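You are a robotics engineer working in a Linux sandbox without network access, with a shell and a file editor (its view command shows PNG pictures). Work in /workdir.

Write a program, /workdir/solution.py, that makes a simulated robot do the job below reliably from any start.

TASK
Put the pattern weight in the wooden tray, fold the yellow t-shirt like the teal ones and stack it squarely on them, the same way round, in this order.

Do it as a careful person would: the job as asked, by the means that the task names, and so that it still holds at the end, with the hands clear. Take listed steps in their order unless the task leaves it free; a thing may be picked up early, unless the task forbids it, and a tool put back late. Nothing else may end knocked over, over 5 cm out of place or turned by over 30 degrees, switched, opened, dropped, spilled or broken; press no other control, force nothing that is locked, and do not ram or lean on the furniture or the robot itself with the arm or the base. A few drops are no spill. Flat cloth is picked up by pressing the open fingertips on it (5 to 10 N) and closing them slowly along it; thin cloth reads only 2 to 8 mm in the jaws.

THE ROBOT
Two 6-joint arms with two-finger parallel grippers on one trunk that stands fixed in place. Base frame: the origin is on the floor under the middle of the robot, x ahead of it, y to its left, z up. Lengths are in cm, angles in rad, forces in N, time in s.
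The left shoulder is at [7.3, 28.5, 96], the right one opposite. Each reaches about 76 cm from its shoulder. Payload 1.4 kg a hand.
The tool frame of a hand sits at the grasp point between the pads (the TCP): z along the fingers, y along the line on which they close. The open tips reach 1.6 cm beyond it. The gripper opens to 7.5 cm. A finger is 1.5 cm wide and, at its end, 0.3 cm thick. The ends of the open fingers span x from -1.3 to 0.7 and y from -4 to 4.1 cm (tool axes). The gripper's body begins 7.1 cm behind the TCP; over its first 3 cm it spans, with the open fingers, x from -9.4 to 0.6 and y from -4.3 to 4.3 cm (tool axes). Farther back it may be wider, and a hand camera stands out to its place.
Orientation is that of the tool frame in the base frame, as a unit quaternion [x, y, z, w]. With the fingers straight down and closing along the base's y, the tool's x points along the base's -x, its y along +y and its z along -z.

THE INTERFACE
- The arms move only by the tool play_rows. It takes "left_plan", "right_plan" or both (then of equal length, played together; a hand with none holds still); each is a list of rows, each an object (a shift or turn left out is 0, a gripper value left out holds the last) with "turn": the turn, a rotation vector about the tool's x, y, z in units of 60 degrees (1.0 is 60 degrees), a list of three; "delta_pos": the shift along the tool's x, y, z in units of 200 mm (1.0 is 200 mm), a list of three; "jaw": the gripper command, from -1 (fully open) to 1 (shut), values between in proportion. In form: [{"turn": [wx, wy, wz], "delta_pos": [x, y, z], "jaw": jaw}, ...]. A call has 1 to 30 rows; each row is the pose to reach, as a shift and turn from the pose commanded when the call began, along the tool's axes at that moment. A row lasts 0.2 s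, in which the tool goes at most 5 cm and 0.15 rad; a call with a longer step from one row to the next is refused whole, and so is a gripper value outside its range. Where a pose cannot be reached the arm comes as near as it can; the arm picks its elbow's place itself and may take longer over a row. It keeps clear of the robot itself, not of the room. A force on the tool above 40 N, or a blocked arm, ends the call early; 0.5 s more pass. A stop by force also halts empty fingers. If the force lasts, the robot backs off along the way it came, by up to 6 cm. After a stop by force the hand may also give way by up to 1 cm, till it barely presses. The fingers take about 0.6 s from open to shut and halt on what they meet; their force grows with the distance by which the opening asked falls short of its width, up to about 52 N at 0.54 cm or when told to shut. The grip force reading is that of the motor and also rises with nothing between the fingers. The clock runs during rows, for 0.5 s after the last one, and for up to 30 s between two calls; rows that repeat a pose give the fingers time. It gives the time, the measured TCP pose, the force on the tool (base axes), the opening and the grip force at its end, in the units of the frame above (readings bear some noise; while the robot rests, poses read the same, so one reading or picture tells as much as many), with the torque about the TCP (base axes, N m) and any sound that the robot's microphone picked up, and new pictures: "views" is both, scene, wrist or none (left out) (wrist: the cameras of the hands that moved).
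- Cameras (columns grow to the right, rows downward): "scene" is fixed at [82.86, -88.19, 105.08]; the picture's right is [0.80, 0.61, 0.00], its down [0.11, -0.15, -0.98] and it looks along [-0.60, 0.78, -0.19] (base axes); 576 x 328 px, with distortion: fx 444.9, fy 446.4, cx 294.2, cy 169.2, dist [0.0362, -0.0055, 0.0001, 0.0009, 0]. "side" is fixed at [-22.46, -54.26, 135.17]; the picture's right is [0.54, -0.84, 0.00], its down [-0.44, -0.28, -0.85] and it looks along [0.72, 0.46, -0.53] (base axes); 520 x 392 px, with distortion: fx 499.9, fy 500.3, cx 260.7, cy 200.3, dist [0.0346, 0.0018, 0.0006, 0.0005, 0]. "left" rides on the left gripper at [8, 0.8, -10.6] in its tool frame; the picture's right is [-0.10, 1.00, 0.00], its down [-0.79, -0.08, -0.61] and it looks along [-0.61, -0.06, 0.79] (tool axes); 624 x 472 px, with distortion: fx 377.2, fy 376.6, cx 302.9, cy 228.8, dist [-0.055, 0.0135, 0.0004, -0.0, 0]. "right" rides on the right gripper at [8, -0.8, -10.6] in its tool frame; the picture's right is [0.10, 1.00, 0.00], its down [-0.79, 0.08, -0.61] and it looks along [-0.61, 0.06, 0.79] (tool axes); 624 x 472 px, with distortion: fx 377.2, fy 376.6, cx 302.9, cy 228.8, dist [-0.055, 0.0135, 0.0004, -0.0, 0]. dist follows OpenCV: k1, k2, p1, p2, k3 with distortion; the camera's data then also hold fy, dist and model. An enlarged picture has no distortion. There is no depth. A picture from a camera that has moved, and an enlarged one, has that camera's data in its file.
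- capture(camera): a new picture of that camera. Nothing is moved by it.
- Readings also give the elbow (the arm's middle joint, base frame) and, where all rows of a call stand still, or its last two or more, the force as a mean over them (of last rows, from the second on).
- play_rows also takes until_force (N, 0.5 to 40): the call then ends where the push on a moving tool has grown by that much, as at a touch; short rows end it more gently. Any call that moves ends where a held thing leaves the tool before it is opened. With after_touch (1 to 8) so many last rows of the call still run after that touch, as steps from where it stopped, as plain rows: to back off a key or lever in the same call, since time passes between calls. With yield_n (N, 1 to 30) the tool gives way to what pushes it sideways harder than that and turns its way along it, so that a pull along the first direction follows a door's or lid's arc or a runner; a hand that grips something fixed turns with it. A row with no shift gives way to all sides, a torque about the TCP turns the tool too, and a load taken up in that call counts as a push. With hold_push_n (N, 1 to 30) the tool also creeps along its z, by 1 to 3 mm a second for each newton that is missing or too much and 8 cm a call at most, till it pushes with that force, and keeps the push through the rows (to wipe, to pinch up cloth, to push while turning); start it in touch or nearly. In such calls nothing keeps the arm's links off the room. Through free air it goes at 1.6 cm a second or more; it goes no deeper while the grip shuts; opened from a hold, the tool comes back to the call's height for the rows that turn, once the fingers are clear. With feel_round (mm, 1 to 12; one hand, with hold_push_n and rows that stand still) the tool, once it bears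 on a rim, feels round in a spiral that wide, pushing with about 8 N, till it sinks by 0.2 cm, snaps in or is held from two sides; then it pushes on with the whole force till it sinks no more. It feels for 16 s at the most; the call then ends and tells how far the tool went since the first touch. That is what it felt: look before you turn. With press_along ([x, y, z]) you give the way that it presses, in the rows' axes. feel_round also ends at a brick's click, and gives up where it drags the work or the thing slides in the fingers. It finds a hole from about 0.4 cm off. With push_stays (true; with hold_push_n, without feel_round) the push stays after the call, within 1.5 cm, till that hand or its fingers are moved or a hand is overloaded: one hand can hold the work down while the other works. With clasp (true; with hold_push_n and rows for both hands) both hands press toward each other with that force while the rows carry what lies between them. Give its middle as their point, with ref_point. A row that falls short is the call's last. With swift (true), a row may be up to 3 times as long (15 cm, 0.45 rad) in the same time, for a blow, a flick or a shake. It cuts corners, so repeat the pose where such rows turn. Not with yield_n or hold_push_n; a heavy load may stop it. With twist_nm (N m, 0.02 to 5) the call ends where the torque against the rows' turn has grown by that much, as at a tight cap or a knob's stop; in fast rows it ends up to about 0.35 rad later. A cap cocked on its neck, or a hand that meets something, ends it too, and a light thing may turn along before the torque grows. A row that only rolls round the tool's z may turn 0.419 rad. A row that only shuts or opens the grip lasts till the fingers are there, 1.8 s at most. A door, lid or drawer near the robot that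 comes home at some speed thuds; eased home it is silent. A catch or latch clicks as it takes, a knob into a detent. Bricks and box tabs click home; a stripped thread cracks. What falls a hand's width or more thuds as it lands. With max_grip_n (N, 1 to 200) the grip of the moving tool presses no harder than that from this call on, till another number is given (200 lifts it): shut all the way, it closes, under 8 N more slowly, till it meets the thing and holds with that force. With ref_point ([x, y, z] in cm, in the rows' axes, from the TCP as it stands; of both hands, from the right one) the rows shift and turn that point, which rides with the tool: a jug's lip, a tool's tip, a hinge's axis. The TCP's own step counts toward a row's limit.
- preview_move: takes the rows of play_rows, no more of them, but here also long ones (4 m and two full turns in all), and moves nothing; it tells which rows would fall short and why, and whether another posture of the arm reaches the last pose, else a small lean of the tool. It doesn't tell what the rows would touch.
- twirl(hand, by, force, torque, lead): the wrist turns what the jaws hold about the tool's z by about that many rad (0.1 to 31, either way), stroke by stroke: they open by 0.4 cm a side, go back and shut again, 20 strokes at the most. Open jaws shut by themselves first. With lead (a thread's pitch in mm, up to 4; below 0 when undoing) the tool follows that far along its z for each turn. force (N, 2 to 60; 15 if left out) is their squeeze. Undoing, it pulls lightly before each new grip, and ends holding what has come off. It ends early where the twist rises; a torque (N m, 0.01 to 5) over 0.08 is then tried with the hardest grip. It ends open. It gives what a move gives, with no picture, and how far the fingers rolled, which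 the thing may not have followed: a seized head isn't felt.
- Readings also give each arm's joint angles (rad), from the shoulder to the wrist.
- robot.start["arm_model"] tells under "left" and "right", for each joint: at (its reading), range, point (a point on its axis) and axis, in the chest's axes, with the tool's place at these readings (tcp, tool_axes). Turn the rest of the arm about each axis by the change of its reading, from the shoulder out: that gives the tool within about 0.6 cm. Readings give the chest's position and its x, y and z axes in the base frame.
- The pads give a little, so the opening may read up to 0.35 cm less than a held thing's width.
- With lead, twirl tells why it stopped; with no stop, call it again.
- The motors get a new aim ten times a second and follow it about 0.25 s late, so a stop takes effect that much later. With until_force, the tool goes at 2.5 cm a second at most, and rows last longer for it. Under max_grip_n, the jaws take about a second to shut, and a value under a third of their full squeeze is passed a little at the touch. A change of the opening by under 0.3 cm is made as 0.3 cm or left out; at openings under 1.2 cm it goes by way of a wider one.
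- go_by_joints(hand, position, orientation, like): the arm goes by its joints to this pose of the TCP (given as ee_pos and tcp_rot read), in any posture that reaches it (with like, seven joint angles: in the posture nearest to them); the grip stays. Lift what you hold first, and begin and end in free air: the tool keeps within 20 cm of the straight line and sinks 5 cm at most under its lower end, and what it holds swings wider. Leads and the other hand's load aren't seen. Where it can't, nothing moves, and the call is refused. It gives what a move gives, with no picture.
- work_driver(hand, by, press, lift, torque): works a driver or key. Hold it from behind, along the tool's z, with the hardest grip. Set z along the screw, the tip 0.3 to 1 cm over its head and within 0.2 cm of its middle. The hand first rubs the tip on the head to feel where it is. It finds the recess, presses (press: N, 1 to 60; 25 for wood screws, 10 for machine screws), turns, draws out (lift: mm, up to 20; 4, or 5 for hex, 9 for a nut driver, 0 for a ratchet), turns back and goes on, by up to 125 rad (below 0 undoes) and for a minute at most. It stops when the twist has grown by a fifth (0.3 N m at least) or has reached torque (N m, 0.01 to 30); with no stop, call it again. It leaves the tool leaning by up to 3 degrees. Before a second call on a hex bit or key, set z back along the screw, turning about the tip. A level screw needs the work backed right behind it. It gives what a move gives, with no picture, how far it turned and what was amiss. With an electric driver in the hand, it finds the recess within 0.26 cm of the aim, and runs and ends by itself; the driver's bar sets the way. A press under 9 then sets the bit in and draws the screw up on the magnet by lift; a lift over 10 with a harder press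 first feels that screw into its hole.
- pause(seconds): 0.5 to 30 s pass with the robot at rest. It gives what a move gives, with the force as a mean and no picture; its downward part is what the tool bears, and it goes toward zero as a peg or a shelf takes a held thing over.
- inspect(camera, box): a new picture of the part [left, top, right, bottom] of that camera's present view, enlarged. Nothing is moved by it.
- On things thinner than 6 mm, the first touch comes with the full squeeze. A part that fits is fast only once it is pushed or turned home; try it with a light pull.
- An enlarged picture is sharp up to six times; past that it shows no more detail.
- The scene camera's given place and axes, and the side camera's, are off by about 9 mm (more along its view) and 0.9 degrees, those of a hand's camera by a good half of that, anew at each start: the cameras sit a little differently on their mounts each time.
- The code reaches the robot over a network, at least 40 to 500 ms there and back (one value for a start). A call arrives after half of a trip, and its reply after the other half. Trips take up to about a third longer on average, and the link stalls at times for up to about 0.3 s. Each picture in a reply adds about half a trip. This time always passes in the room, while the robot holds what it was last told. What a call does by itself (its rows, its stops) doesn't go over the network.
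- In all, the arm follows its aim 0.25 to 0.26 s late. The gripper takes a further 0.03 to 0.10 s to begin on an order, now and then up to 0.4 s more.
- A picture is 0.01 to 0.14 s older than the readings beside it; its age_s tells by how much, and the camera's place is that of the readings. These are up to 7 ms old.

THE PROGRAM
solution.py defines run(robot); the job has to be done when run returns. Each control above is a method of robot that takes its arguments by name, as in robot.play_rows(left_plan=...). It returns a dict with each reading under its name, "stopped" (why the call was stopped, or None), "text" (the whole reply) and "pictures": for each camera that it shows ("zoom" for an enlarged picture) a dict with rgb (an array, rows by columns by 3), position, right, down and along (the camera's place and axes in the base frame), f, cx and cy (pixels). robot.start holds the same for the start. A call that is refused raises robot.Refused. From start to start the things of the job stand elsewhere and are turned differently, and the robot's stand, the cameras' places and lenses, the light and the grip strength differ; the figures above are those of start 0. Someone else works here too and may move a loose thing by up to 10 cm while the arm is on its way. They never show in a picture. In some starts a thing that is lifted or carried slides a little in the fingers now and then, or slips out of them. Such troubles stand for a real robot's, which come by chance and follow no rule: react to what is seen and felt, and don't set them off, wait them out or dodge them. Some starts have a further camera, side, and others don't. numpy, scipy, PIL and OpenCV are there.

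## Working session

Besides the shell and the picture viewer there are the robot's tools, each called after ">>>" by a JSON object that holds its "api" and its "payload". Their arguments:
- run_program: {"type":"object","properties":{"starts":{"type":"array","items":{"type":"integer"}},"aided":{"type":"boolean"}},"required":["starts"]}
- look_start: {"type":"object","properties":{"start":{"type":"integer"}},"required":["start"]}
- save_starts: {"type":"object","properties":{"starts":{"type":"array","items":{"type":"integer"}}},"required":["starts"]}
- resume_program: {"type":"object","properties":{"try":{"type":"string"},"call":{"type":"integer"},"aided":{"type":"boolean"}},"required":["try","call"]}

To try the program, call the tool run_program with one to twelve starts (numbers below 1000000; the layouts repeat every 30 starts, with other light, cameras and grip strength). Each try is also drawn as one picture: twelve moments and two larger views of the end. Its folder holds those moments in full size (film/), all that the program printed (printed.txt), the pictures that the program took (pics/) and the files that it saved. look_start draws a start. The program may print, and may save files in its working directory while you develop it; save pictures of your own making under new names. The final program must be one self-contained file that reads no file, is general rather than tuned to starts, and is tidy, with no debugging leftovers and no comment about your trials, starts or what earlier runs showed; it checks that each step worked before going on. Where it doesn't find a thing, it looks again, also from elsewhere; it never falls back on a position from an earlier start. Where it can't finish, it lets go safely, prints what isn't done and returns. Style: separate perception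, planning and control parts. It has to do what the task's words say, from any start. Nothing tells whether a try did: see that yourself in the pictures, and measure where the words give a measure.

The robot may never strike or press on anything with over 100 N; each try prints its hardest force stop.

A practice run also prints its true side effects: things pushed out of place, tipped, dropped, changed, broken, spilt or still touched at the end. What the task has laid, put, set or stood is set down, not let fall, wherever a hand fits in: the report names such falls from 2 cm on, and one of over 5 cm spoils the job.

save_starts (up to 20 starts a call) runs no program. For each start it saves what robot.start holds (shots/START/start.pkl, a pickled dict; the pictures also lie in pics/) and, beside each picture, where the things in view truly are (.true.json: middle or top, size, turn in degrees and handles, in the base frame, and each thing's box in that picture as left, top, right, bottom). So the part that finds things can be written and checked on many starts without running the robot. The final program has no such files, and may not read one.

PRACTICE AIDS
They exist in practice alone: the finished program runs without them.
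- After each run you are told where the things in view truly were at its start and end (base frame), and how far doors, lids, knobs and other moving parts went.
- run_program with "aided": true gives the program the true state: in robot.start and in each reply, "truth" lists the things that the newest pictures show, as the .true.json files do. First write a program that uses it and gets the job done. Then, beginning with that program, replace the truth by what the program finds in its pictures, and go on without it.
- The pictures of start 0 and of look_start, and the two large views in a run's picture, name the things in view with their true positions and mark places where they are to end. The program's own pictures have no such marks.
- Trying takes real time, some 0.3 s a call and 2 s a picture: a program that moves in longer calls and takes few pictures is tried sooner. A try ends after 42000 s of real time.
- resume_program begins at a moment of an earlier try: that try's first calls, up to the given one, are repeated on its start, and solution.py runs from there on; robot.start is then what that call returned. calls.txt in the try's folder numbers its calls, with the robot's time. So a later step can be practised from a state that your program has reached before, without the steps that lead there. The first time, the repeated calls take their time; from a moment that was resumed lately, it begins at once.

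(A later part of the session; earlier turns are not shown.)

```bash
cd /workdir/dev; cat src/d_map.py src/e_shirt.py
```

```text
# ======================================================================================
# Perception: the table seen from above, and the things on it
# ======================================================================================

def log_tones(rgb):
    """Per pixel: redness, yellowness and brightness, as logarithms."""
    red, green, blue = np.moveaxis(np.log(rgb.astype(np.float32) + 8), -1, 0)
    return np.stack([red - green, green - blue, green], -1)


def table_tone(views, gripper):
    """The commonest light colour in one camera's views, which is the table's."""
    pixels = np.vstack([view.rgb[::4, ::4][~gripper[::4, ::4]] for view in views])
    tones = log_tones(pixels[(pixels.max(1) < 250) & (pixels[:, 1] > 0.6 * np.median(pixels[:, 1]))])
    counts, reds, yellows = np.histogram2d(tones[:, 0], tones[:, 1], bins=100, range=[[-0.5, 0.7]] * 2)
    i, j = np.unravel_index(ndimage.gaussian_filter(counts, 1.5).argmax(), counts.shape)
    return np.median(tones[np.abs(tones[:, :2] - (reds[i], yellows[j])).max(1) < 0.05], axis=0)


def is_yellow(tones):
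    red, yellow = tones[..., 0], tones[..., 1]
    return (yellow > 0.3) & (yellow > 1.8 * red) & ((yellow > 0.42) | (red > 0.085))


def is_wood(tones):
    return (tones[..., 0] > 0.14) & (tones[..., 1] < 1.8 * tones[..., 0])


def is_teal(tones):
    return tones[..., 0] < -0.19


def is_bare(tones):
    return (np.abs(tones[..., 0]) < 0.09) & (tones[..., 1] < 0.35) & (tones[..., 2] > -1.0)


def disc(radius):
    size = 2 * int(round(radius)) + 1
    return cv2.getStructuringElement(cv2.MORPH_ELLIPSE, (size, size))


def opened(mask, radius):
    return cv2.morphologyEx(mask.astype(np.uint8), cv2.MORPH_OPEN, disc(radius)) > 0


def closed(mask, radius):
    return cv2.morphologyEx(mask.astype(np.uint8), cv2.MORPH_CLOSE, disc(radius)) > 0


def grown(mask, radius):
    return cv2.dilate(mask.astype(np.uint8), disc(radius)) > 0


def blobs(mask):
    """The connected parts of a mask with their holes filled, the largest first."""
    labels, _ = ndimage.label(mask)
    sizes = np.bincount(labels.ravel())[1:]
    return [ndimage.binary_fill_holes(labels == k + 1) for k in np.argsort(-sizes)[:12]]


class Eyes:
    """Turns raw views into located ones, with colours relative to the table and the robot masked out."""

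    def __init__(self, views):
        self.models, self.grippers, self.misfit = calibrate(views)
        self.whites = {hand: table_tone([view for view in views if view.hand == hand], self.grippers[hand])
                       for hand in HANDS}
        self.mounts = {view.hand: self.models[view.hand].mount(view) for view in views}
        self.lenses = {view.hand: view.lens for view in views}

    def prepare(self, view):
        self.models[view.hand].locate(view)
        view.tones = log_tones(view.rgb) - self.whites[view.hand]
        hidden = grown(self.grippers[view.hand], 7).astype(np.uint8)
        other = other_hand(view.hand)
        for centre, radius in zip(*arm_balls(other, view.other_q + self.models[other].offset)):
            ahead = (centre - view.place) @ view.axes[:, 2]
            if ahead > radius:
                cv2.circle(hidden, view.project(centre).astype(int).tolist(), int(view.lens[0, 0] * (radius + 2) / ahead), 1, -1)
        view.free = hidden == 0
        return view


class TableMap:
    """Views laid onto a level plane and merged; rows run against local x, columns against local y."""

    def __init__(self, views, frame, size, scale, height):
        self.views, self.frame, self.scale, self.height = views, frame, scale, height
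        self.shape = int(size[0] * scale), int(size[1] * scale)
        self.places = self.world(np.moveaxis(np.indices(self.shape), 0, -1))
        points = np.dstack([self.places, np.full(self.shape, TABLE_Z + height)])
        self.layers, self.weights = map(np.array, zip(*(self.lay(view, points) for view in views)))
        self.seen = self.weights.sum(0) > 0
        self.tones = np.dstack([weighted_median(self.layers[..., k], self.weights) for k in range(3)])
        self.tones[~self.seen] = (0, 0, -3)

    @staticmethod
    def lay(view, points):
        pixels = view.project(points).astype(np.float32)
        distance = np.linalg.norm(points - view.place, axis=-1)
        steep = (view.place[2] - points[..., 2]) / distance
        free = cv2.remap(view.free.astype(np.uint8), pixels, None, cv2.INTER_NEAREST)
        weight = free * np.clip(steep - 0.45, 0, 1) ** 2 * 50 / distance
        return cv2.remap(view.tones, pixels, None, cv2.INTER_LINEAR), weight.astype(np.float32)

    def world(self, cells):
        return self.frame.world((np.array(self.shape) / 2 - cells) / self.scale)

    def cells(self, places):
        return np.array(self.shape) / 2 - self.frame.local(places) * self.scale

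    def sample(self, image, places):
        cells = np.moveaxis(self.cells(places), -1, 0)
        return ndimage.map_coordinates(image.astype(np.float32), cells, order=1, mode='nearest')

    def area(self, mask):
        return mask.sum() / self.scale ** 2

    def depth(self, mask):
        """The distance from the mask's outline, positive inside it."""
        inside, outside = (cv2.distanceTransform(m.astype(np.uint8), cv2.DIST_L2, 0) for m in (mask, ~mask))
        return np.where(mask, inside - 0.5, 0.5 - outside) / self.scale

    def outline(self, mask):
        contours, _ = cv2.findContours(mask.astype(np.uint8), cv2.RETR_EXTERNAL, cv2.CHAIN_APPROX_NONE)
        return self.world(max(contours, key=len)[:, 0, ::-1])

    def covered(self, frame, size):
        """The cells within a rectangle."""
        return (np.abs(frame.local(self.places)) <= np.array(size) / 2).all(-1)


def weighted_median(values, weights):
    order = np.argsort(values, axis=0)
    share = np.cumsum(np.take_along_axis(weights, order, 0), axis=0)
    middle = np.argmax(share >= share[-1] / 2, axis=0)[None]
    return np.take_along_axis(values, np.take_along_axis(order, middle, 0), 0)[0]


@dataclass
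class Box:
    """A rectangle on the table: its middle and direction, and its length and width."""
    frame: Frame
    size: np.ndarray

    def corners(self):
        return self.frame.world(np.array([[1, 1], [1, -1], [-1, -1], [-1, 1]]) * self.size / 2)

    def distance(self, places):
        beyond = np.abs(self.frame.local(places)) - self.size / 2
        return np.linalg.norm(np.maximum(beyond, 0), axis=-1) + np.minimum(beyond.max(-1), 0)


class Patch:
    """An area of any shape on a map."""

    def __init__(self, chart, mask):
        self.chart, self.mask = chart, mask
        self.depth, self.outline = chart.depth(mask), chart.outline(mask)
        self.middle, self.area = chart.places[mask].mean(0), chart.area(mask)

    def distance(self, places):
        return -self.chart.sample(self.depth, places)

    def rim(self, spacing):
        """Evenly spaced points of the smoothed outline, and its outward normals there."""
        line = ndimage.gaussian_filter1d(self.outline, 0.25 * self.chart.scale, axis=0, mode='wrap')
        run = np.concatenate([[0], np.cumsum(np.linalg.norm(np.diff(line, axis=0), axis=1))])
        points = np.column_stack([np.interp(np.arange(0, run[-1], spacing), run, line[:, i]) for i in (0, 1)])
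        normals = (np.roll(points, -1, 0) - np.roll(points, 1, 0))[:, ::-1] * (1, -1)
        normals /= np.linalg.norm(normals, axis=1, keepdims=True) + 1e-9
        return points, normals * np.sign((normals * (points - self.middle)).sum())

    def exit(self, start, direction, reach=16.0):
        """The last place within the patch on a line from the start; the start itself if there is none."""
        places = start + np.arange(0, reach, 0.1)[:, None] * direction
        inside = np.flatnonzero(self.distance(places) < 0)
        return places[inside[-1]] if len(inside) else np.array(start)

    def inner_point(self, wanted, depth):
        """The place nearest to the wanted one that lies at least so deep within the patch."""
        places = self.chart.places[self.depth >= min(depth, self.depth.max())]
        return places[np.linalg.norm(places - wanted, axis=1).argmin()]


def fit_box(outline):
    """The rectangle whose sides best follow an outline; its length is the longer side."""
    middle, size, angle = cv2.minAreaRect(outline.astype(np.float32))

    def box_of(v):
        return Box(Frame(v[:2], v[2]), v[3:])

    fits = [optimize.least_squares(lambda v: box_of(v).distance(outline), [*middle, math.radians(angle) + turn, *size],
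                                   loss='cauchy', f_scale=0.3) for turn in (0.0, 0.4, -0.4)]
    box = box_of(min(fits, key=lambda fit: fit.cost).x)
    if box.size[1] > box.size[0]:
        box = Box(Frame(box.frame.origin, box.frame.angle + math.pi / 2), box.size[::-1])
    return box


def find_table(chart, anchor):
    """The table's top as a frame on its front edge that points away from the robot."""
    bare = opened(is_bare(chart.tones), 2 * chart.scale)
    top = max(blobs(bare)[:3], key=lambda blob: chart.sample(chart.depth(blob), anchor[None])[0])
    floor = grown(opened(is_wood(chart.tones) & ~top, 1.5 * chart.scale), 2 * chart.scale)
    edge = chart.outline(top)
    edge = edge[(chart.sample(floor, edge) > 0.5) & (np.linalg.norm(edge, axis=1) < 75)]
    angles = np.radians(np.arange(-70, 70, 0.5))
    votes = [np.histogram(edge @ heading(angle), bins=np.arange(-20, 60, 0.5))[0] for angle in angles]
    i, j = np.unravel_index(ndimage.gaussian_filter(np.array(votes, float), 1).argmax(), np.shape(votes))
    return Frame(heading(angles[i]) * (-19.75 + 0.5 * j), angles[i])


TRAY_SIZE = np.array([19.0, 12.0])


def find_tray(chart, table):
    """The dark reddish rectangle of the tray's size with bare table around it, or None."""
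    wood = is_wood(chart.tones) & (chart.tones[..., 2] < -0.4) & (table.local(chart.places)[..., 0] > 1)
    found = []
    for blob in blobs(opened(wood, 0.8 * chart.scale)):
        around = grown(blob, 3 * chart.scale) & ~grown(blob, chart.scale)
        if 100 < chart.area(blob) < 320 and is_bare(chart.tones)[around].mean() > 0.4:
            hull = cv2.convexHull(np.argwhere(blob)[:, ::-1].astype(np.int32))
            box = fit_box(chart.outline(cv2.fillConvexPoly(np.zeros(chart.shape, np.uint8), hull, 1)))
            red, yellow, _ = np.median(chart.tones[blob], axis=0)
            if 8 < box.size[1] < 15 and 11 < box.size[0] < 22:
                found.append((0.01 * np.abs(box.size - TRAY_SIZE).sum() + yellow - 2 * red, box))
    return min(found, key=lambda option: option[0])[1] if found else None


WEIGHT_RADIUS = 2.4


def find_weight(chart):
    """The middle of the round brass thing of the weight's size, or None."""
    red, yellow = chart.tones[..., 0], chart.tones[..., 1]
    brass = closed(is_yellow(chart.tones), 0.4 * chart.scale).astype(np.float32)
    reach = int(4 * chart.scale)
    radius = np.linalg.norm(np.indices((2 * reach + 1,) * 2) - reach, axis=0) / chart.scale

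    def ring(image, inner, outer):
        band = ((radius >= inner) & (radius < outer)).astype(np.float32)
        return cv2.filter2D(image, -1, band / band.sum())

    rim = ring(brass, WEIGHT_RADIUS - 0.6, WEIGHT_RADIUS)
    score = rim + 0.5 * ring(brass, 0, WEIGHT_RADIUS - 0.6) - ring(brass, WEIGHT_RADIUS + 0.1, WEIGHT_RADIUS + 0.9)
    score[(ring(red + 0.5 * yellow, 0, 2.0) < 0.4) | (rim < 0.6)] = 0
    while score.max() > 0.95:
        place = chart.world(np.array(np.unravel_index(score.argmax(), score.shape)))
        if gloss(chart.views, place) > 0.29:
            return place
        score[np.linalg.norm(chart.places - place, axis=-1) < 2 * WEIGHT_RADIUS] = 0
    return None


def gloss(views, place):
    """How steeply the brightness changes around this place: much on turned brass, little on matt things."""
    chart = TableMap(views, Frame(place, 0.0), (5, 5), 8, 1.0)
    inner = np.linalg.norm(chart.places - place, axis=-1) < 1.7
    slopes = [chart.scale * np.hypot(*np.gradient(layer[..., 2]))[inner].mean()
              for layer, weight in zip(chart.layers, chart.weights) if weight[inner].min() > 0]
    return np.median(slopes) if slopes else 0.0


def find_teal(chart):
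    found = blobs(opened(is_teal(chart.tones), 0.6 * chart.scale))
    return found[0] if found and chart.area(found[0]) > 200 else None


def find_cloth(chart, leave_out=()):
    """The mask of the yellow shirt, or None."""
    yellow = is_yellow(chart.tones)
    for place, radius in leave_out:
        yellow &= np.linalg.norm(chart.places - place, axis=-1) > radius
    found = blobs(opened(closed(yellow, 0.3 * chart.scale), 0.4 * chart.scale))
    return found[0] if found and chart.area(found[0]) > 120 else None


# ======================================================================================
# Perception: how the shirt lies
# ======================================================================================

class Pattern:
    """The flat t-shirt: x runs from the hem's middle to the collar, y across."""
    LENGTH, HALF_WIDTH = 38.5, 13.5
    HEM, ARMPIT, CUFF, SLEEVE_TIP, SHOULDER, NECK = np.array(
        [(0, HALF_WIDTH), (22.8, HALF_WIDTH), (22.3, 17.6), (29.0, 21.3), (34.7, 11.0), (LENGTH, 3.8)])
    SCALE, ORIGIN = 4, np.array([-25.0, -45.0])

    def __init__(self):
        half = np.array([self.HEM, self.ARMPIT, self.CUFF, self.SLEEVE_TIP, self.SHOULDER, self.NECK])
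        self.outline = np.vstack([half, half[::-1] * (1, -1)])
        mask = np.zeros((85 * self.SCALE, 90 * self.SCALE), np.uint8)
        cv2.fillPoly(mask, [np.round((self.outline - self.ORIGIN)[:, ::-1] * self.SCALE).astype(np.int32)], 1)
        beyond = (ndimage.distance_transform_edt(1 - mask) - ndimage.distance_transform_edt(mask)) / self.SCALE
        slope = np.dstack(np.gradient(ndimage.gaussian_filter(beyond, 1.5)))
        self.field = np.dstack([beyond, slope / (np.linalg.norm(slope, axis=-1, keepdims=True) + 1e-6)])

    def lookup(self, points):
        """For points in the pattern's frame: how far outside its outline, and the outline's normal."""
        cells = np.clip(np.round((points - self.ORIGIN) * self.SCALE).astype(int), 0, np.array(self.field.shape[:2]) - 1)
        found = self.field[cells[..., 0], cells[..., 1]]
        return found[..., 0], found[..., 1:]

    def agreement(self, points, normals):
        """How well outline points follow the pattern's; those inside it may be folds and cost nothing."""
        beyond, own = self.lookup(points)
        along = np.clip((own * normals).sum(-1), 0, 1) ** 6
        return np.exp(-beyond ** 2 / 1.6) * along - 0.3 * np.clip(beyond - 0.7, 0, 4)

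    def fit(self, patch, angles=np.radians(np.arange(0, 360, 6))):
        """The frame in which the pattern best explains a patch of cloth, and the length of outline that it explains."""
        points, normals = patch.rim(1.0)
        middle = np.array([0.55 * self.LENGTH, 0.0])

        def best_of(angles, centre, offsets):
            grid = np.array(list(itertools.product(offsets, repeat=2)))
            results = []
            for angle in angles:
                frame = Frame(centre, angle)
                scores = self.agreement(frame.local(points) + middle - grid[:, None], normals @ rot_z(angle)[:2, :2]).sum(1)
                results.append((scores.max(), angle, frame.world(grid[scores.argmax()])))
            return sorted(results, key=lambda result: -result[0])

        rough = best_of(angles, patch.middle, np.arange(-9, 9.1, 1.0))[:4]
        fine = [best_of(angle + np.radians(np.arange(-4, 5)), centre, np.arange(-1.25, 1.3, 0.25))[0] for _, angle, centre in rough]
        score, angle, centre = max(fine, key=lambda result: result[0])
        return Frame(Frame(centre, angle).world(-middle), angle), score


PATTERN = Pattern()
```

```bash
cd /workdir/dev; cat src/f_plan.py src/g_ctrl.py
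```

```text
# ======================================================================================
# Planning: tool poses, paths and viewpoints
# ======================================================================================

class Unfinished(Exception):
    """A step of the job cannot be done."""


class Blocked(Exception):
    """A move cannot be made, or the robot ended it early."""


def mirrored(hand, degrees):
    """Joint angles from a posture given for both arms alike, with the azimuth counted inward."""
    side = SIDE[hand]
    return np.radians(degrees) * (-side, 1, 1, 1, side, side)


REST = {'left': mirrored('left', (0, -25, 118, 70, 0, 0)), 'right': mirrored('right', (-28, -25, 118, 70, 0, 0))}
SURVEY = (((20, 20, 90, 65, 0, 0), (-20, 20, 90, 65, 0, 0)),
          ((60, 20, 100, 80, 60, 35), (-40, 20, 70, 80, 0, 105)),
          ((70, 0, 85, 80, 40, 105), (-30, 0, 95, 80, 45, 80)),
          ((35, 35, 70, 75, -10, -50), (-40, 0, 85, 80, -20, -105)),
          ((35, 20, 60, 80, -40, -105), (-35, 0, 100, 80, -50, -70)),
          ((10, 10, 65, 80, -55, -105), (-20, 0, 70, 80, -60, -105)),
          ((-10, 0, 100, 80, -20, -105), (20, 20, 60, 80, -40, -105)),
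          ((-5, 10, 100, 60, -30, -70), (20, 35, 70, 75, -10, -50)),
          ((15, 45, 55, 55, 15, 20), (50, 20, 100, 80, 55, 45)),
          ((5, 0, 100, 80, 0, 0), (65, 0, 85, 80, 50, 105)),
          ((28, 0, 100, 80, 40, 70), (15, 45, 55, 55, 15, 20)))
MAX_TILT = math.radians(42)
LEAST_GAP = 0.0


@dataclass
class Pose:
    """Where the fingertips are and how the tool is turned.

    The fingers lean by tilt toward the direction yaw; they close across it, and level unless there is a lean.
    """
    tip: np.ndarray
    yaw: float
    tilt: float
    lean: float = 0.0

    def axes(self):
        return rot_z(self.yaw) @ rot_y(-self.tilt) @ TOOL_DOWN @ rot_x(self.lean)

    def moved(self, shift):
        return Pose(self.tip + shift, self.yaw, self.tilt, self.lean)

    def toward(self, other, share):
        return Pose(*(a + share * (b - a) for a, b in zip(vars(self).values(), vars(other).values())))


class Reach:
    """Finds joint angles and tool orientations for the calibrated arms."""

    def __init__(self, models):
        self.models = models

    def joints(self, hand, pose):
        axes = pose.axes()
        return self.models[hand].joints(pose.tip - TIP_Z * axes[:, 2], axes)

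    def pose(self, hand, q):
        place, axes = self.models[hand].tool(q, 0)
        yaw, tilt, lean = Rotation.from_matrix(axes @ TOOL_DOWN).as_euler('ZYX')
        return Pose(place + TIP_Z * axes[:, 2], yaw, -tilt, -lean)

    def reaches(self, hand, pose):
        return is_free(hand, self.joints(hand, pose), 0.07)

    def clears_resting_arm(self, hand, pose):
        joints = {hand: self.joints(hand, pose), other_hand(hand): REST[other_hand(hand)]}
        return arm_gap(joints['left'], joints['right']) > 5

    @staticmethod
    def outward(hand, place):
        return bearing(place[:2] - SHOULDER[hand][:2])

    def upright(self, hand, tip, yaw=None, rises=(0.0,), most=MAX_TILT):
        """The least tilted pose at this place that can also be raised by the given heights, or None."""
        yaw = self.outward(hand, tip) if yaw is None else yaw
        for tilt in sorted(np.arange(-0.4, most + 1e-6, 0.02), key=abs):
            pose = Pose(np.array(tip, float), yaw, tilt)
            if all(self.reaches(hand, pose.moved(rise * UP)) for rise in rises):
                return pose
        return None

    def across(self, hand, tip, closing, rises=(0.0,), slack=0.5):
        """An upright pose whose fingers close along this direction, give or take the slack, or None."""
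        outward = self.outward(hand, tip)
        nearest = outward + wrap(closing + math.pi / 2 - outward, math.pi)
        options = []
        for turn in np.linspace(0, 1, 6) * np.clip(outward - nearest, -slack, slack):
            pose = self.upright(hand, tip, nearest + turn, rises)
            if pose:
                options.append((abs(pose.tilt) + 0.7 * abs(turn), pose))
        return min(options, key=lambda option: option[0])[1] if options else None

    def track(self, hand, tips, yaws, leans, first_tilt):
        """Poses along these places that start with the given tilt and then tilt smoothly and no more than they must."""
        needed = []
        for tip, yaw, lean in zip(tips, yaws, leans):
            tilts = sorted(np.arange(-0.4, 1.5, 0.05), key=abs)
            needed.append(next((tilt for tilt in tilts if self.reaches(hand, Pose(tip, yaw, tilt, lean))), needed[-1] if needed else first_tilt))
        steps = np.arange(len(tips))
        needed, spread = np.array([first_tilt] + needed[1:]), 0.13 * np.abs(steps[:, None] - steps)
        tilts = np.maximum((needed - spread).max(1), 0) + np.minimum((needed + spread).min(1), 0)
        return [Pose(*values) for values in zip(tips, yaws, tilts, leans)]

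    def eased(self, hand, pose):
        """Joint angles for a pose in free air, with the tool turned as little as it takes to get there."""
        outward = pose.yaw + wrap(self.outward(hand, pose.tip) - pose.yaw)
        for share, tilt in itertools.product(np.linspace(0, 1, 41), (max(pose.tilt, 1.5), -0.6)):
            q = self.joints(hand, pose.toward(Pose(pose.tip, outward, tilt), share))
            if is_free(hand, q, 0.03):
                return q
        raise Blocked(f'the {hand} hand cannot reach {np.round(pose.tip)}')

    def together(self, poses):
        """Joint angles per hand; two hands are leant apart as far as their arms need."""
        for extra in np.arange(0, 0.5, 0.02):
            joints = {hand: self.eased(hand, Pose(pose.tip, pose.yaw, pose.tilt, pose.lean + SIDE[hand] * extra))
                      for hand, pose in poses.items()}
            if len(joints) == 1 or arm_gap(joints['left'], joints['right']) > 1.8:
                break
        return joints


def lowest_point(hand, q):
    centres, radii = arm_balls(hand, q)
    return (centres[:, 2] - radii).min() - TABLE_Z


def joint_path(starts, goals, clearance):
    """An eased path of joint angles per hand, raised where it would dip toward the table."""
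    steps = 2
    for hand, goal in goals.items():
        way = length(forward(hand, goal)[0] - forward(hand, starts[hand])[0])
        steps = max(steps, math.ceil(way / 6), math.ceil(length(goal - starts[hand]) / 0.24))
    paths = {}
    for hand, goal in goals.items():
        floor = min(clearance, lowest_point(hand, goal), lowest_point(hand, starts[hand]))
        paths[hand] = []
        for i in range(steps):
            q = starts[hand] + ease((i + 1) / steps) * (goal - starts[hand])
            for _ in range(30):
                if lowest_point(hand, q) > floor - 0.01:
                    break
                q = q - (0, 0.015, 0.005, 0, 0, 0)
            paths[hand].append(q)
    return paths


def least_gap(starts, paths):
    steps = len(next(iter(paths.values())))
    return min(arm_gap(*(paths[hand][i] if hand in paths else starts[hand] for hand in HANDS)) for i in range(steps))


class Viewpoints:
    """Chooses arm postures from which the hand cameras see given places well."""

    def __init__(self, eyes, allowed):
        self.eyes, self.options = eyes, []
        postures = itertools.product(range(-50, 81, 10), ((0, 65), (0, 85), (0, 100), (20, 50), (20, 70), (20, 90), (40, 40), (40, 60), (55, 35)),
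                                     (60, 80), range(-60, 61, 20), (-105, -70, -35, 0, 35, 70, 105))
        for (azimuth, arm, *wrist), hand in itertools.product(postures, HANDS):
            q = mirrored(hand, (azimuth, *arm, *wrist))
            place, axes = eyes.models[hand].tool(q, 0)
            shift, turn = eyes.mounts[hand]
            if (axes @ turn)[2, 2] < -0.8 and place[2] > TABLE_Z + 18 and allowed(arm_balls(hand, q)[0][10:]):
                if arm_gap(*{**REST, hand: q}.values()) > 5 and body_gap(hand, q) > 1:
                    self.options.append((hand, q, place + axes @ shift, axes @ turn))
        self.places, self.axes = (np.array([option[i] for option in self.options]) for i in (2, 3))
        self.is_left = np.array([option[0] == 'left' for option in self.options])

    def quality(self, points):
        """How well each option sees each point, from 0 to 1."""
        offsets = points - self.places[:, None]
        local, distance = offsets @ self.axes, np.linalg.norm(offsets, axis=-1)
        visible = np.zeros(distance.shape, bool)
        for hand, own in zip(HANDS, (self.is_left, ~self.is_left)):
            free = np.pad(~grown(self.eyes.grippers[hand], 16)[10:-10, 10:-10], 10)
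            pixels = (local[own] / np.maximum(local[own][..., 2:], 1e-3)) @ self.eyes.lenses[hand].T
            visible[own] = free[np.clip(pixels[..., 1], 0, free.shape[0] - 1).astype(int),
                                np.clip(pixels[..., 0], 0, free.shape[1] - 1).astype(int)]
        return visible * np.clip((-offsets[..., 2] / distance - 0.6) / 0.4, 0, 1) * np.minimum(1, 42 / distance)

    def choose(self, centre, radius, count, hands=HANDS):
        """So many postures, from different places, that together cover this disc on the table."""
        grid = np.array(list(itertools.product(np.linspace(-1, 1, 13), repeat=2)))
        points = np.array([at_height(centre + radius * g, 1.0) for g in grid if length(g) <= 1.01])
        quality = self.quality(points) * np.array([option[0] in hands for option in self.options])[:, None]
        covered, fresh, chosen = np.zeros(len(points)), np.ones(len(quality)), []
        for _ in range(count):
            best = int(np.argmax(fresh * ((1 - np.exp(-1.5 * quality)) @ np.exp(-1.5 * covered))))
            covered += quality[best]
            fresh *= np.clip(np.linalg.norm(self.places - self.places[best], axis=1) / 9, 0, 1)
            chosen.append(self.options[best][:2])
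        return chosen


def reach_distance(hand, places):
    return np.linalg.norm(np.asarray(places)[..., :2] - SHOULDER[hand][:2], axis=-1)


class Terrain:
    """A coarse grid of the table, for carrying something low and around what lies there."""
    STEP = 2.0

    def __init__(self, table, obstacles):
        """Each obstacle is a function that gives the distance to it, and its height."""
        self.places = np.stack(np.meshgrid(np.arange(10, 80, self.STEP), np.arange(-70, 60, self.STEP), indexing='ij'), -1)
        self.edge = table.local(self.places)[..., 0]
        distances = np.array([distance(self.places) for distance, _ in obstacles])
        self.room = np.minimum(distances.min(0), self.edge)
        self.heights = np.max([height * np.clip((7.5 - d) / 3, 0, 1) for d, (_, height) in zip(distances, obstacles)], axis=0)

    def cell(self, place):
        return int(np.linalg.norm(self.places - place, axis=-1).argmin())

    def handover(self, start):
        """A free spot that both hands reach with ease."""
        far = np.max([reach_distance(hand, self.places) for hand in HANDS], axis=0)
        cost = np.maximum(far, 50) + 0.15 * np.linalg.norm(self.places - start, axis=-1) + 6 * np.maximum(7 - self.room, 0)
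        return self.places.reshape(-1, 2)[cost.argmin()]

    def route(self, hand, start, goal):
        """Places from start to goal, and the height that has to be cleared at each."""
        out = reach_distance(hand, self.places)
        cost = (1 + 2 * self.heights + 5 * np.maximum(4 - self.edge, 0) + 3 * np.maximum(out - 59, 0) + 3 * np.maximum(24 - out, 0)).ravel()
        index = np.arange(cost.size).reshape(out.shape)
        links = [(index[:-1], index[1:], 1.0), (index[:, :-1], index[:, 1:], 1.0),
                 (index[:-1, :-1], index[1:, 1:], 1.41), (index[:-1, 1:], index[1:, :-1], 1.41)]
        a, b, size = (np.concatenate([np.broadcast_to(link[i], link[0].shape).ravel() for link in links]) for i in range(3))
        graph = sparse.csr_matrix((size * (cost[a] + cost[b]), (a, b)), shape=(cost.size,) * 2)
        previous = sparse.csgraph.dijkstra(graph, directed=False, indices=self.cell(goal), return_predecessors=True)[1]
        cells = [self.cell(start)]
        while previous[cells[-1]] >= 0:
            cells.append(previous[cells[-1]])
        places = np.vstack([start, start, self.places.reshape(-1, 2)[cells[1:-1]], goal, goal])
        places[1:-1] = ndimage.uniform_filter1d(places, 3, axis=0)[1:-1]
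        return places, self.heights.ravel()[[self.cell(place) for place in places]]


def choose_site(table, obstacles):
    """Where to spread the shirt: a frame at the middle of its near end that points along it."""
    body = np.array(list(itertools.product(np.linspace(-1, PATTERN.LENGTH + 1, 8), np.linspace(-14, 14, 7))))
    sleeves = np.array(list(itertools.product((9, 16, 22, 29), (-21, -17, 17, 21))))
    best = []
    for x, y, angle in itertools.product(np.arange(25, 46, 1.0), np.arange(-30, 31, 1.5), np.radians(np.arange(-50, 51, 10))):
        site = Frame(np.array([x, y]), angle)
        far = max(reach_distance(hand, site.world([(PATTERN.LENGTH - 4, 9 * SIDE[hand]), (27, 0), (0, -12 * SIDE[hand])])).max() for hand in HANDS)
        near = min(reach_distance(hand, site.world((0, 11 * SIDE[hand]))) for hand in HANDS)
        cost = far + 1.5 * max(28 - near, 0) + 12 * abs(wrap(angle - table.angle))
        for points, weight in ((site.world(body), 8.0), (site.world(sleeves), 2.0)):
            room = min(table.local(points)[:, 0].min(), *(box.distance(points).min() for box in obstacles))
            cost += weight * max(1.5 - room, 0)
        best.append((cost, site))
    return min(best, key=lambda option: option[0])[1]


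def far_corners(patch):
    """Two points of a heap that stick out and lie far apart."""
    points, _ = patch.rim(0.5)
    around = cv2.filter2D(patch.mask.astype(np.float32), -1, disc(3.5 * patch.chart.scale) / disc(3.5 * patch.chart.scale).sum())
    sharp = 0.5 - patch.chart.sample(around, points)
    score = np.linalg.norm(points[:, None] - points, axis=-1) + 25 * (sharp[:, None] + sharp)
    return points[list(np.unravel_index(score.argmax(), score.shape))]


# ======================================================================================
# Control: moving the arms
# ======================================================================================

class Arms:
    """Plays paths of joint angles, making up for the joints' friction and the wrists' slowness."""
    FRICTION = np.radians([0.38, 1.2, 1.0, 0.9, 0.68, 0.6])
    LEAD = np.array([0.0, 0.0, 0.0, 0.8, 0.6, 0.7])

    def __init__(self, robot):
        self.robot, self.reply = robot, robot.start
        self.reach = Reach({hand: ArmModel(hand) for hand in HANDS})
        self.q = {hand: read_joints(self.reply, hand) for hand in HANDS}
        self.aim, self.sent, self.pose, self.adrift = {}, {}, {}, set()
        self.way = {hand: np.zeros(6) for hand in HANDS}
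        self.drive = {hand: np.zeros(6) for hand in HANDS}
        self.friction = {hand: self.FRICTION.copy() for hand in HANDS}
        for hand in HANDS:
            self.restart(hand)

    def take(self, reply):
        self.reply = reply
        for hand in HANDS:
            q = read_joints(reply, hand)
            self.way[hand] = np.clip(self.way[hand] + (q - self.q[hand]) / 0.01, -1, 1)
            self.q[hand] = q

    def restart(self, hand):
        """Go on from the measured pose, as the commanded one is known only roughly."""
        self.aim[hand], self.sent[hand], self.drive[hand] = self.q[hand], forward(hand, self.q[hand]), np.zeros(6)
        self.pose[hand] = self.reach.pose(hand, self.q[hand])
        self.adrift.add(hand)

    def anchor(self, hand):
        """In free air, make the robot's commanded pose the one that is assumed here."""
        place, axes = self.sent[hand]
        try:
            self.take(self.robot.go_by_joints(hand=hand, position=place.tolist(), like=list(self.reply[hand + '_joint angles']),
                                              orientation=Rotation.from_matrix(axes).as_quat().tolist()))
        except self.robot.Refused:
            return
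        if self.reply['stopped']:
            self.restart(hand)
        else:
            self.adrift.discard(hand)

    def tip(self, hand):
        place, axes = self.reach.models[hand].tool(self.q[hand], self.way[hand])
        return place + TIP_Z * axes[:, 2]

    def opening(self, hand):
        return self.reply[hand + '_gripper_width']

    def commands(self, hand, path):
        """The joint angles to ask for so that the arm follows this path."""
        before, asked = self.aim[hand], []
        drive = self.drive[hand]
        for q, after in zip(path, path[1:] + path[-1:]):
            drive = np.clip(drive + (q - before) / 0.005, -1, 1)
            wanted = q + drive * self.friction[hand] + self.LEAD * np.clip(after - q, -0.2, 0.2)
            asked.append(np.clip(wanted, JOINT_LOW + (0, 0, 0.35, 0, 0, 0) + 0.01, JOINT_HIGH - 0.01))
            before = q
        self.aim[hand], self.drive[hand] = path[-1], drive
        return asked

    def play(self, paths, openings=None, settle=0, **options):
        """Follow a list of joint angles per hand, one for each row; openings gives the jaws' gap per row."""
        if least_gap(self.aim, paths) < min(LEAST_GAP, arm_gap(*(self.aim[hand] for hand in HANDS)) - 0.5):
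            raise Blocked('the arms would meet')
        paths = {hand: list(path) + [path[-1]] * settle for hand, path in paths.items()}
        asked = {hand: [forward(hand, q) for q in self.commands(hand, path)] for hand, path in paths.items()}
        rows, before = [], {hand: self.sent[hand] for hand in paths}
        for i in range(len(next(iter(paths.values())))):
            steps = {hand: (asked[hand][i][0] - before[hand][0], turn_between(before[hand][1], asked[hand][i][1])) for hand in paths}
            parts = max(max(math.ceil(length(shift) / 14.5), math.ceil(length(turn) / 0.43), 1) for shift, turn in steps.values())
            for share in np.arange(1, parts + 1) / parts:
                poses = {hand: (before[hand][0] + share * shift, before[hand][1] @ rot_vec(share * turn))
                         for hand, (shift, turn) in steps.items()}
                rows.append((poses, openings[i] if openings and i < len(openings) else None))
            before = rows[-1][0]
        for first in range(0, len(rows), 30):
            last = first + 30 >= len(rows)
            self.send(rows[first:first + 30], {key: value for key, value in options.items() if last or key != 'views'})

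    def send(self, rows, options):
        plans = {}
        for hand in rows[0][0]:
            place, axes = self.sent[hand]
            plan = plans[hand + '_plan'] = []
            for poses, opening in rows:
                plan.append({'delta_pos': ((poses[hand][0] - place) @ axes / 20).tolist(),
                             'turn': (turn_between(axes, poses[hand][1]) / (math.pi / 3)).tolist()})
                if opening is not None:
                    plan[-1]['jaw'] = 1 - 2 * float(opening) / JAW_OPEN
        self.take(self.robot.play_rows(**plans, swift=True, **options))
        self.sent.update(rows[-1][0])
        if self.reply['stopped'] or 'out of reach' in self.reply['text']:
            for hand in rows[0][0]:
                self.restart(hand)
            raise Blocked(self.reply['stopped'] or 'a pose is out of reach')

    def learn_friction(self):
        """After a long move that has settled: shift the friction estimates by part of what is left over."""
        for hand in HANDS:
            left_over = (self.aim[hand] - self.q[hand]) * np.trunc(self.drive[hand])
            self.friction[hand] = np.clip(self.friction[hand] + 0.25 * np.clip(left_over, -0.008, 0.008),
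                                          0.4 * self.FRICTION, 1.8 * self.FRICTION)

    def travel(self, goals, opening=None, clearance=10.0, **options):
        """Go through free air to these joint angles, one arm after the other where they would meet."""
        orders = [[goals]] + [[{hand: goals[hand]} for hand in order] for order in itertools.permutations(goals)]
        plans = []
        for order in orders:
            now, legs, gap = dict(self.aim), [], 1.5
            for leg in order:
                legs.append(joint_path(now, leg, clearance))
                gap = min(gap, least_gap(now, legs[-1]))
                now.update(leg)
            plans.append((gap, legs))
        for paths in max(plans, key=lambda plan: plan[0])[1]:
            self.play(paths, [opening], **options)

    def go(self, poses, opening=None, **options):
        """Travel to these poses."""
        self.travel(self.reach.together(poses), opening, **options)
        self.pose.update(poses)

    def follow(self, tracks, openings=None, **options):
        """Pass through a list of poses per hand, one for each row."""
        rows = [self.reach.together(dict(zip(tracks, poses))) for poses in zip(*tracks.values())]
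        self.play({hand: [row[hand] for row in rows] for hand in tracks}, openings, **options)
        self.pose.update({hand: track[-1] for hand, track in tracks.items()})

    def slide(self, poses, speed=20.0, opening=None, **options):
        """Move in a straight line to these poses."""
        way = max(max(length(pose.tip - self.pose[hand].tip), 20 * length(turn_between(pose.axes(), self.pose[hand].axes())))
                  for hand, pose in poses.items())
        steps = max(2, math.ceil(way / speed / 0.2))
        self.follow({hand: straight(self.pose[hand], pose, steps) for hand, pose in poses.items()}, [opening], **options)

    def glide(self, stations, speed, openings=None, **options):
        """Pass smoothly through stations (place, yaw, lean) per hand, with the tilt chosen on the way."""
        keys = {hand: np.array([[*tip, yaw, lean] for tip, yaw, lean in
                                [(self.pose[hand].tip, self.pose[hand].yaw, self.pose[hand].lean), *own]])
                for hand, own in stations.items()}
        legs = np.max([np.linalg.norm(np.diff(key, axis=0) * (1, 1, 1, 15, 10), axis=1) for key in keys.values()], axis=0)
        run = np.concatenate([[0], np.cumsum(legs + 1e-6)])
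        steps = math.ceil(run[-1] / speed / 0.2) + 2
        pace = np.cumsum(np.minimum(np.minimum(np.arange(steps), np.arange(steps)[::-1]) + 0.7, 2.0))
        tracks = {}
        for hand, key in keys.items():
            values = np.column_stack([np.interp(np.append(0, pace) / pace[-1] * run[-1], run, column) for column in key.T])
            tracks[hand] = self.reach.track(hand, values[:, :3], values[:, 3], values[:, 4], self.pose[hand].tilt)[1:]
        self.follow(tracks, openings, **options)

    def shift(self, hands, shift, speed=20.0, **options):
        self.slide({hand: self.pose[hand].moved(shift) for hand in hands}, speed, **options)

    def jaws(self, hands, opening, **options):
        self.play({hand: [self.aim[hand]] for hand in hands}, [opening], **options)

    def rest(self, hands=HANDS, opening=JAW_OPEN):
        goals = {hand: REST[hand] for hand in hands}
        goals = {hand: q for hand, q in goals.items() if length(q - self.aim[hand]) > 0.02}
        if goals:
            self.travel(goals, opening)
        for hand in self.adrift.intersection(hands):
            self.anchor(hand)

    def view(self, hand):
        return View(hand, self.reply['pictures'][hand], self.q[hand], self.way[hand], self.q[other_hand(hand)])


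def straight(start, end, steps):
    return [start.toward(end, ease((i + 1) / steps)) for i in range(steps)]
```

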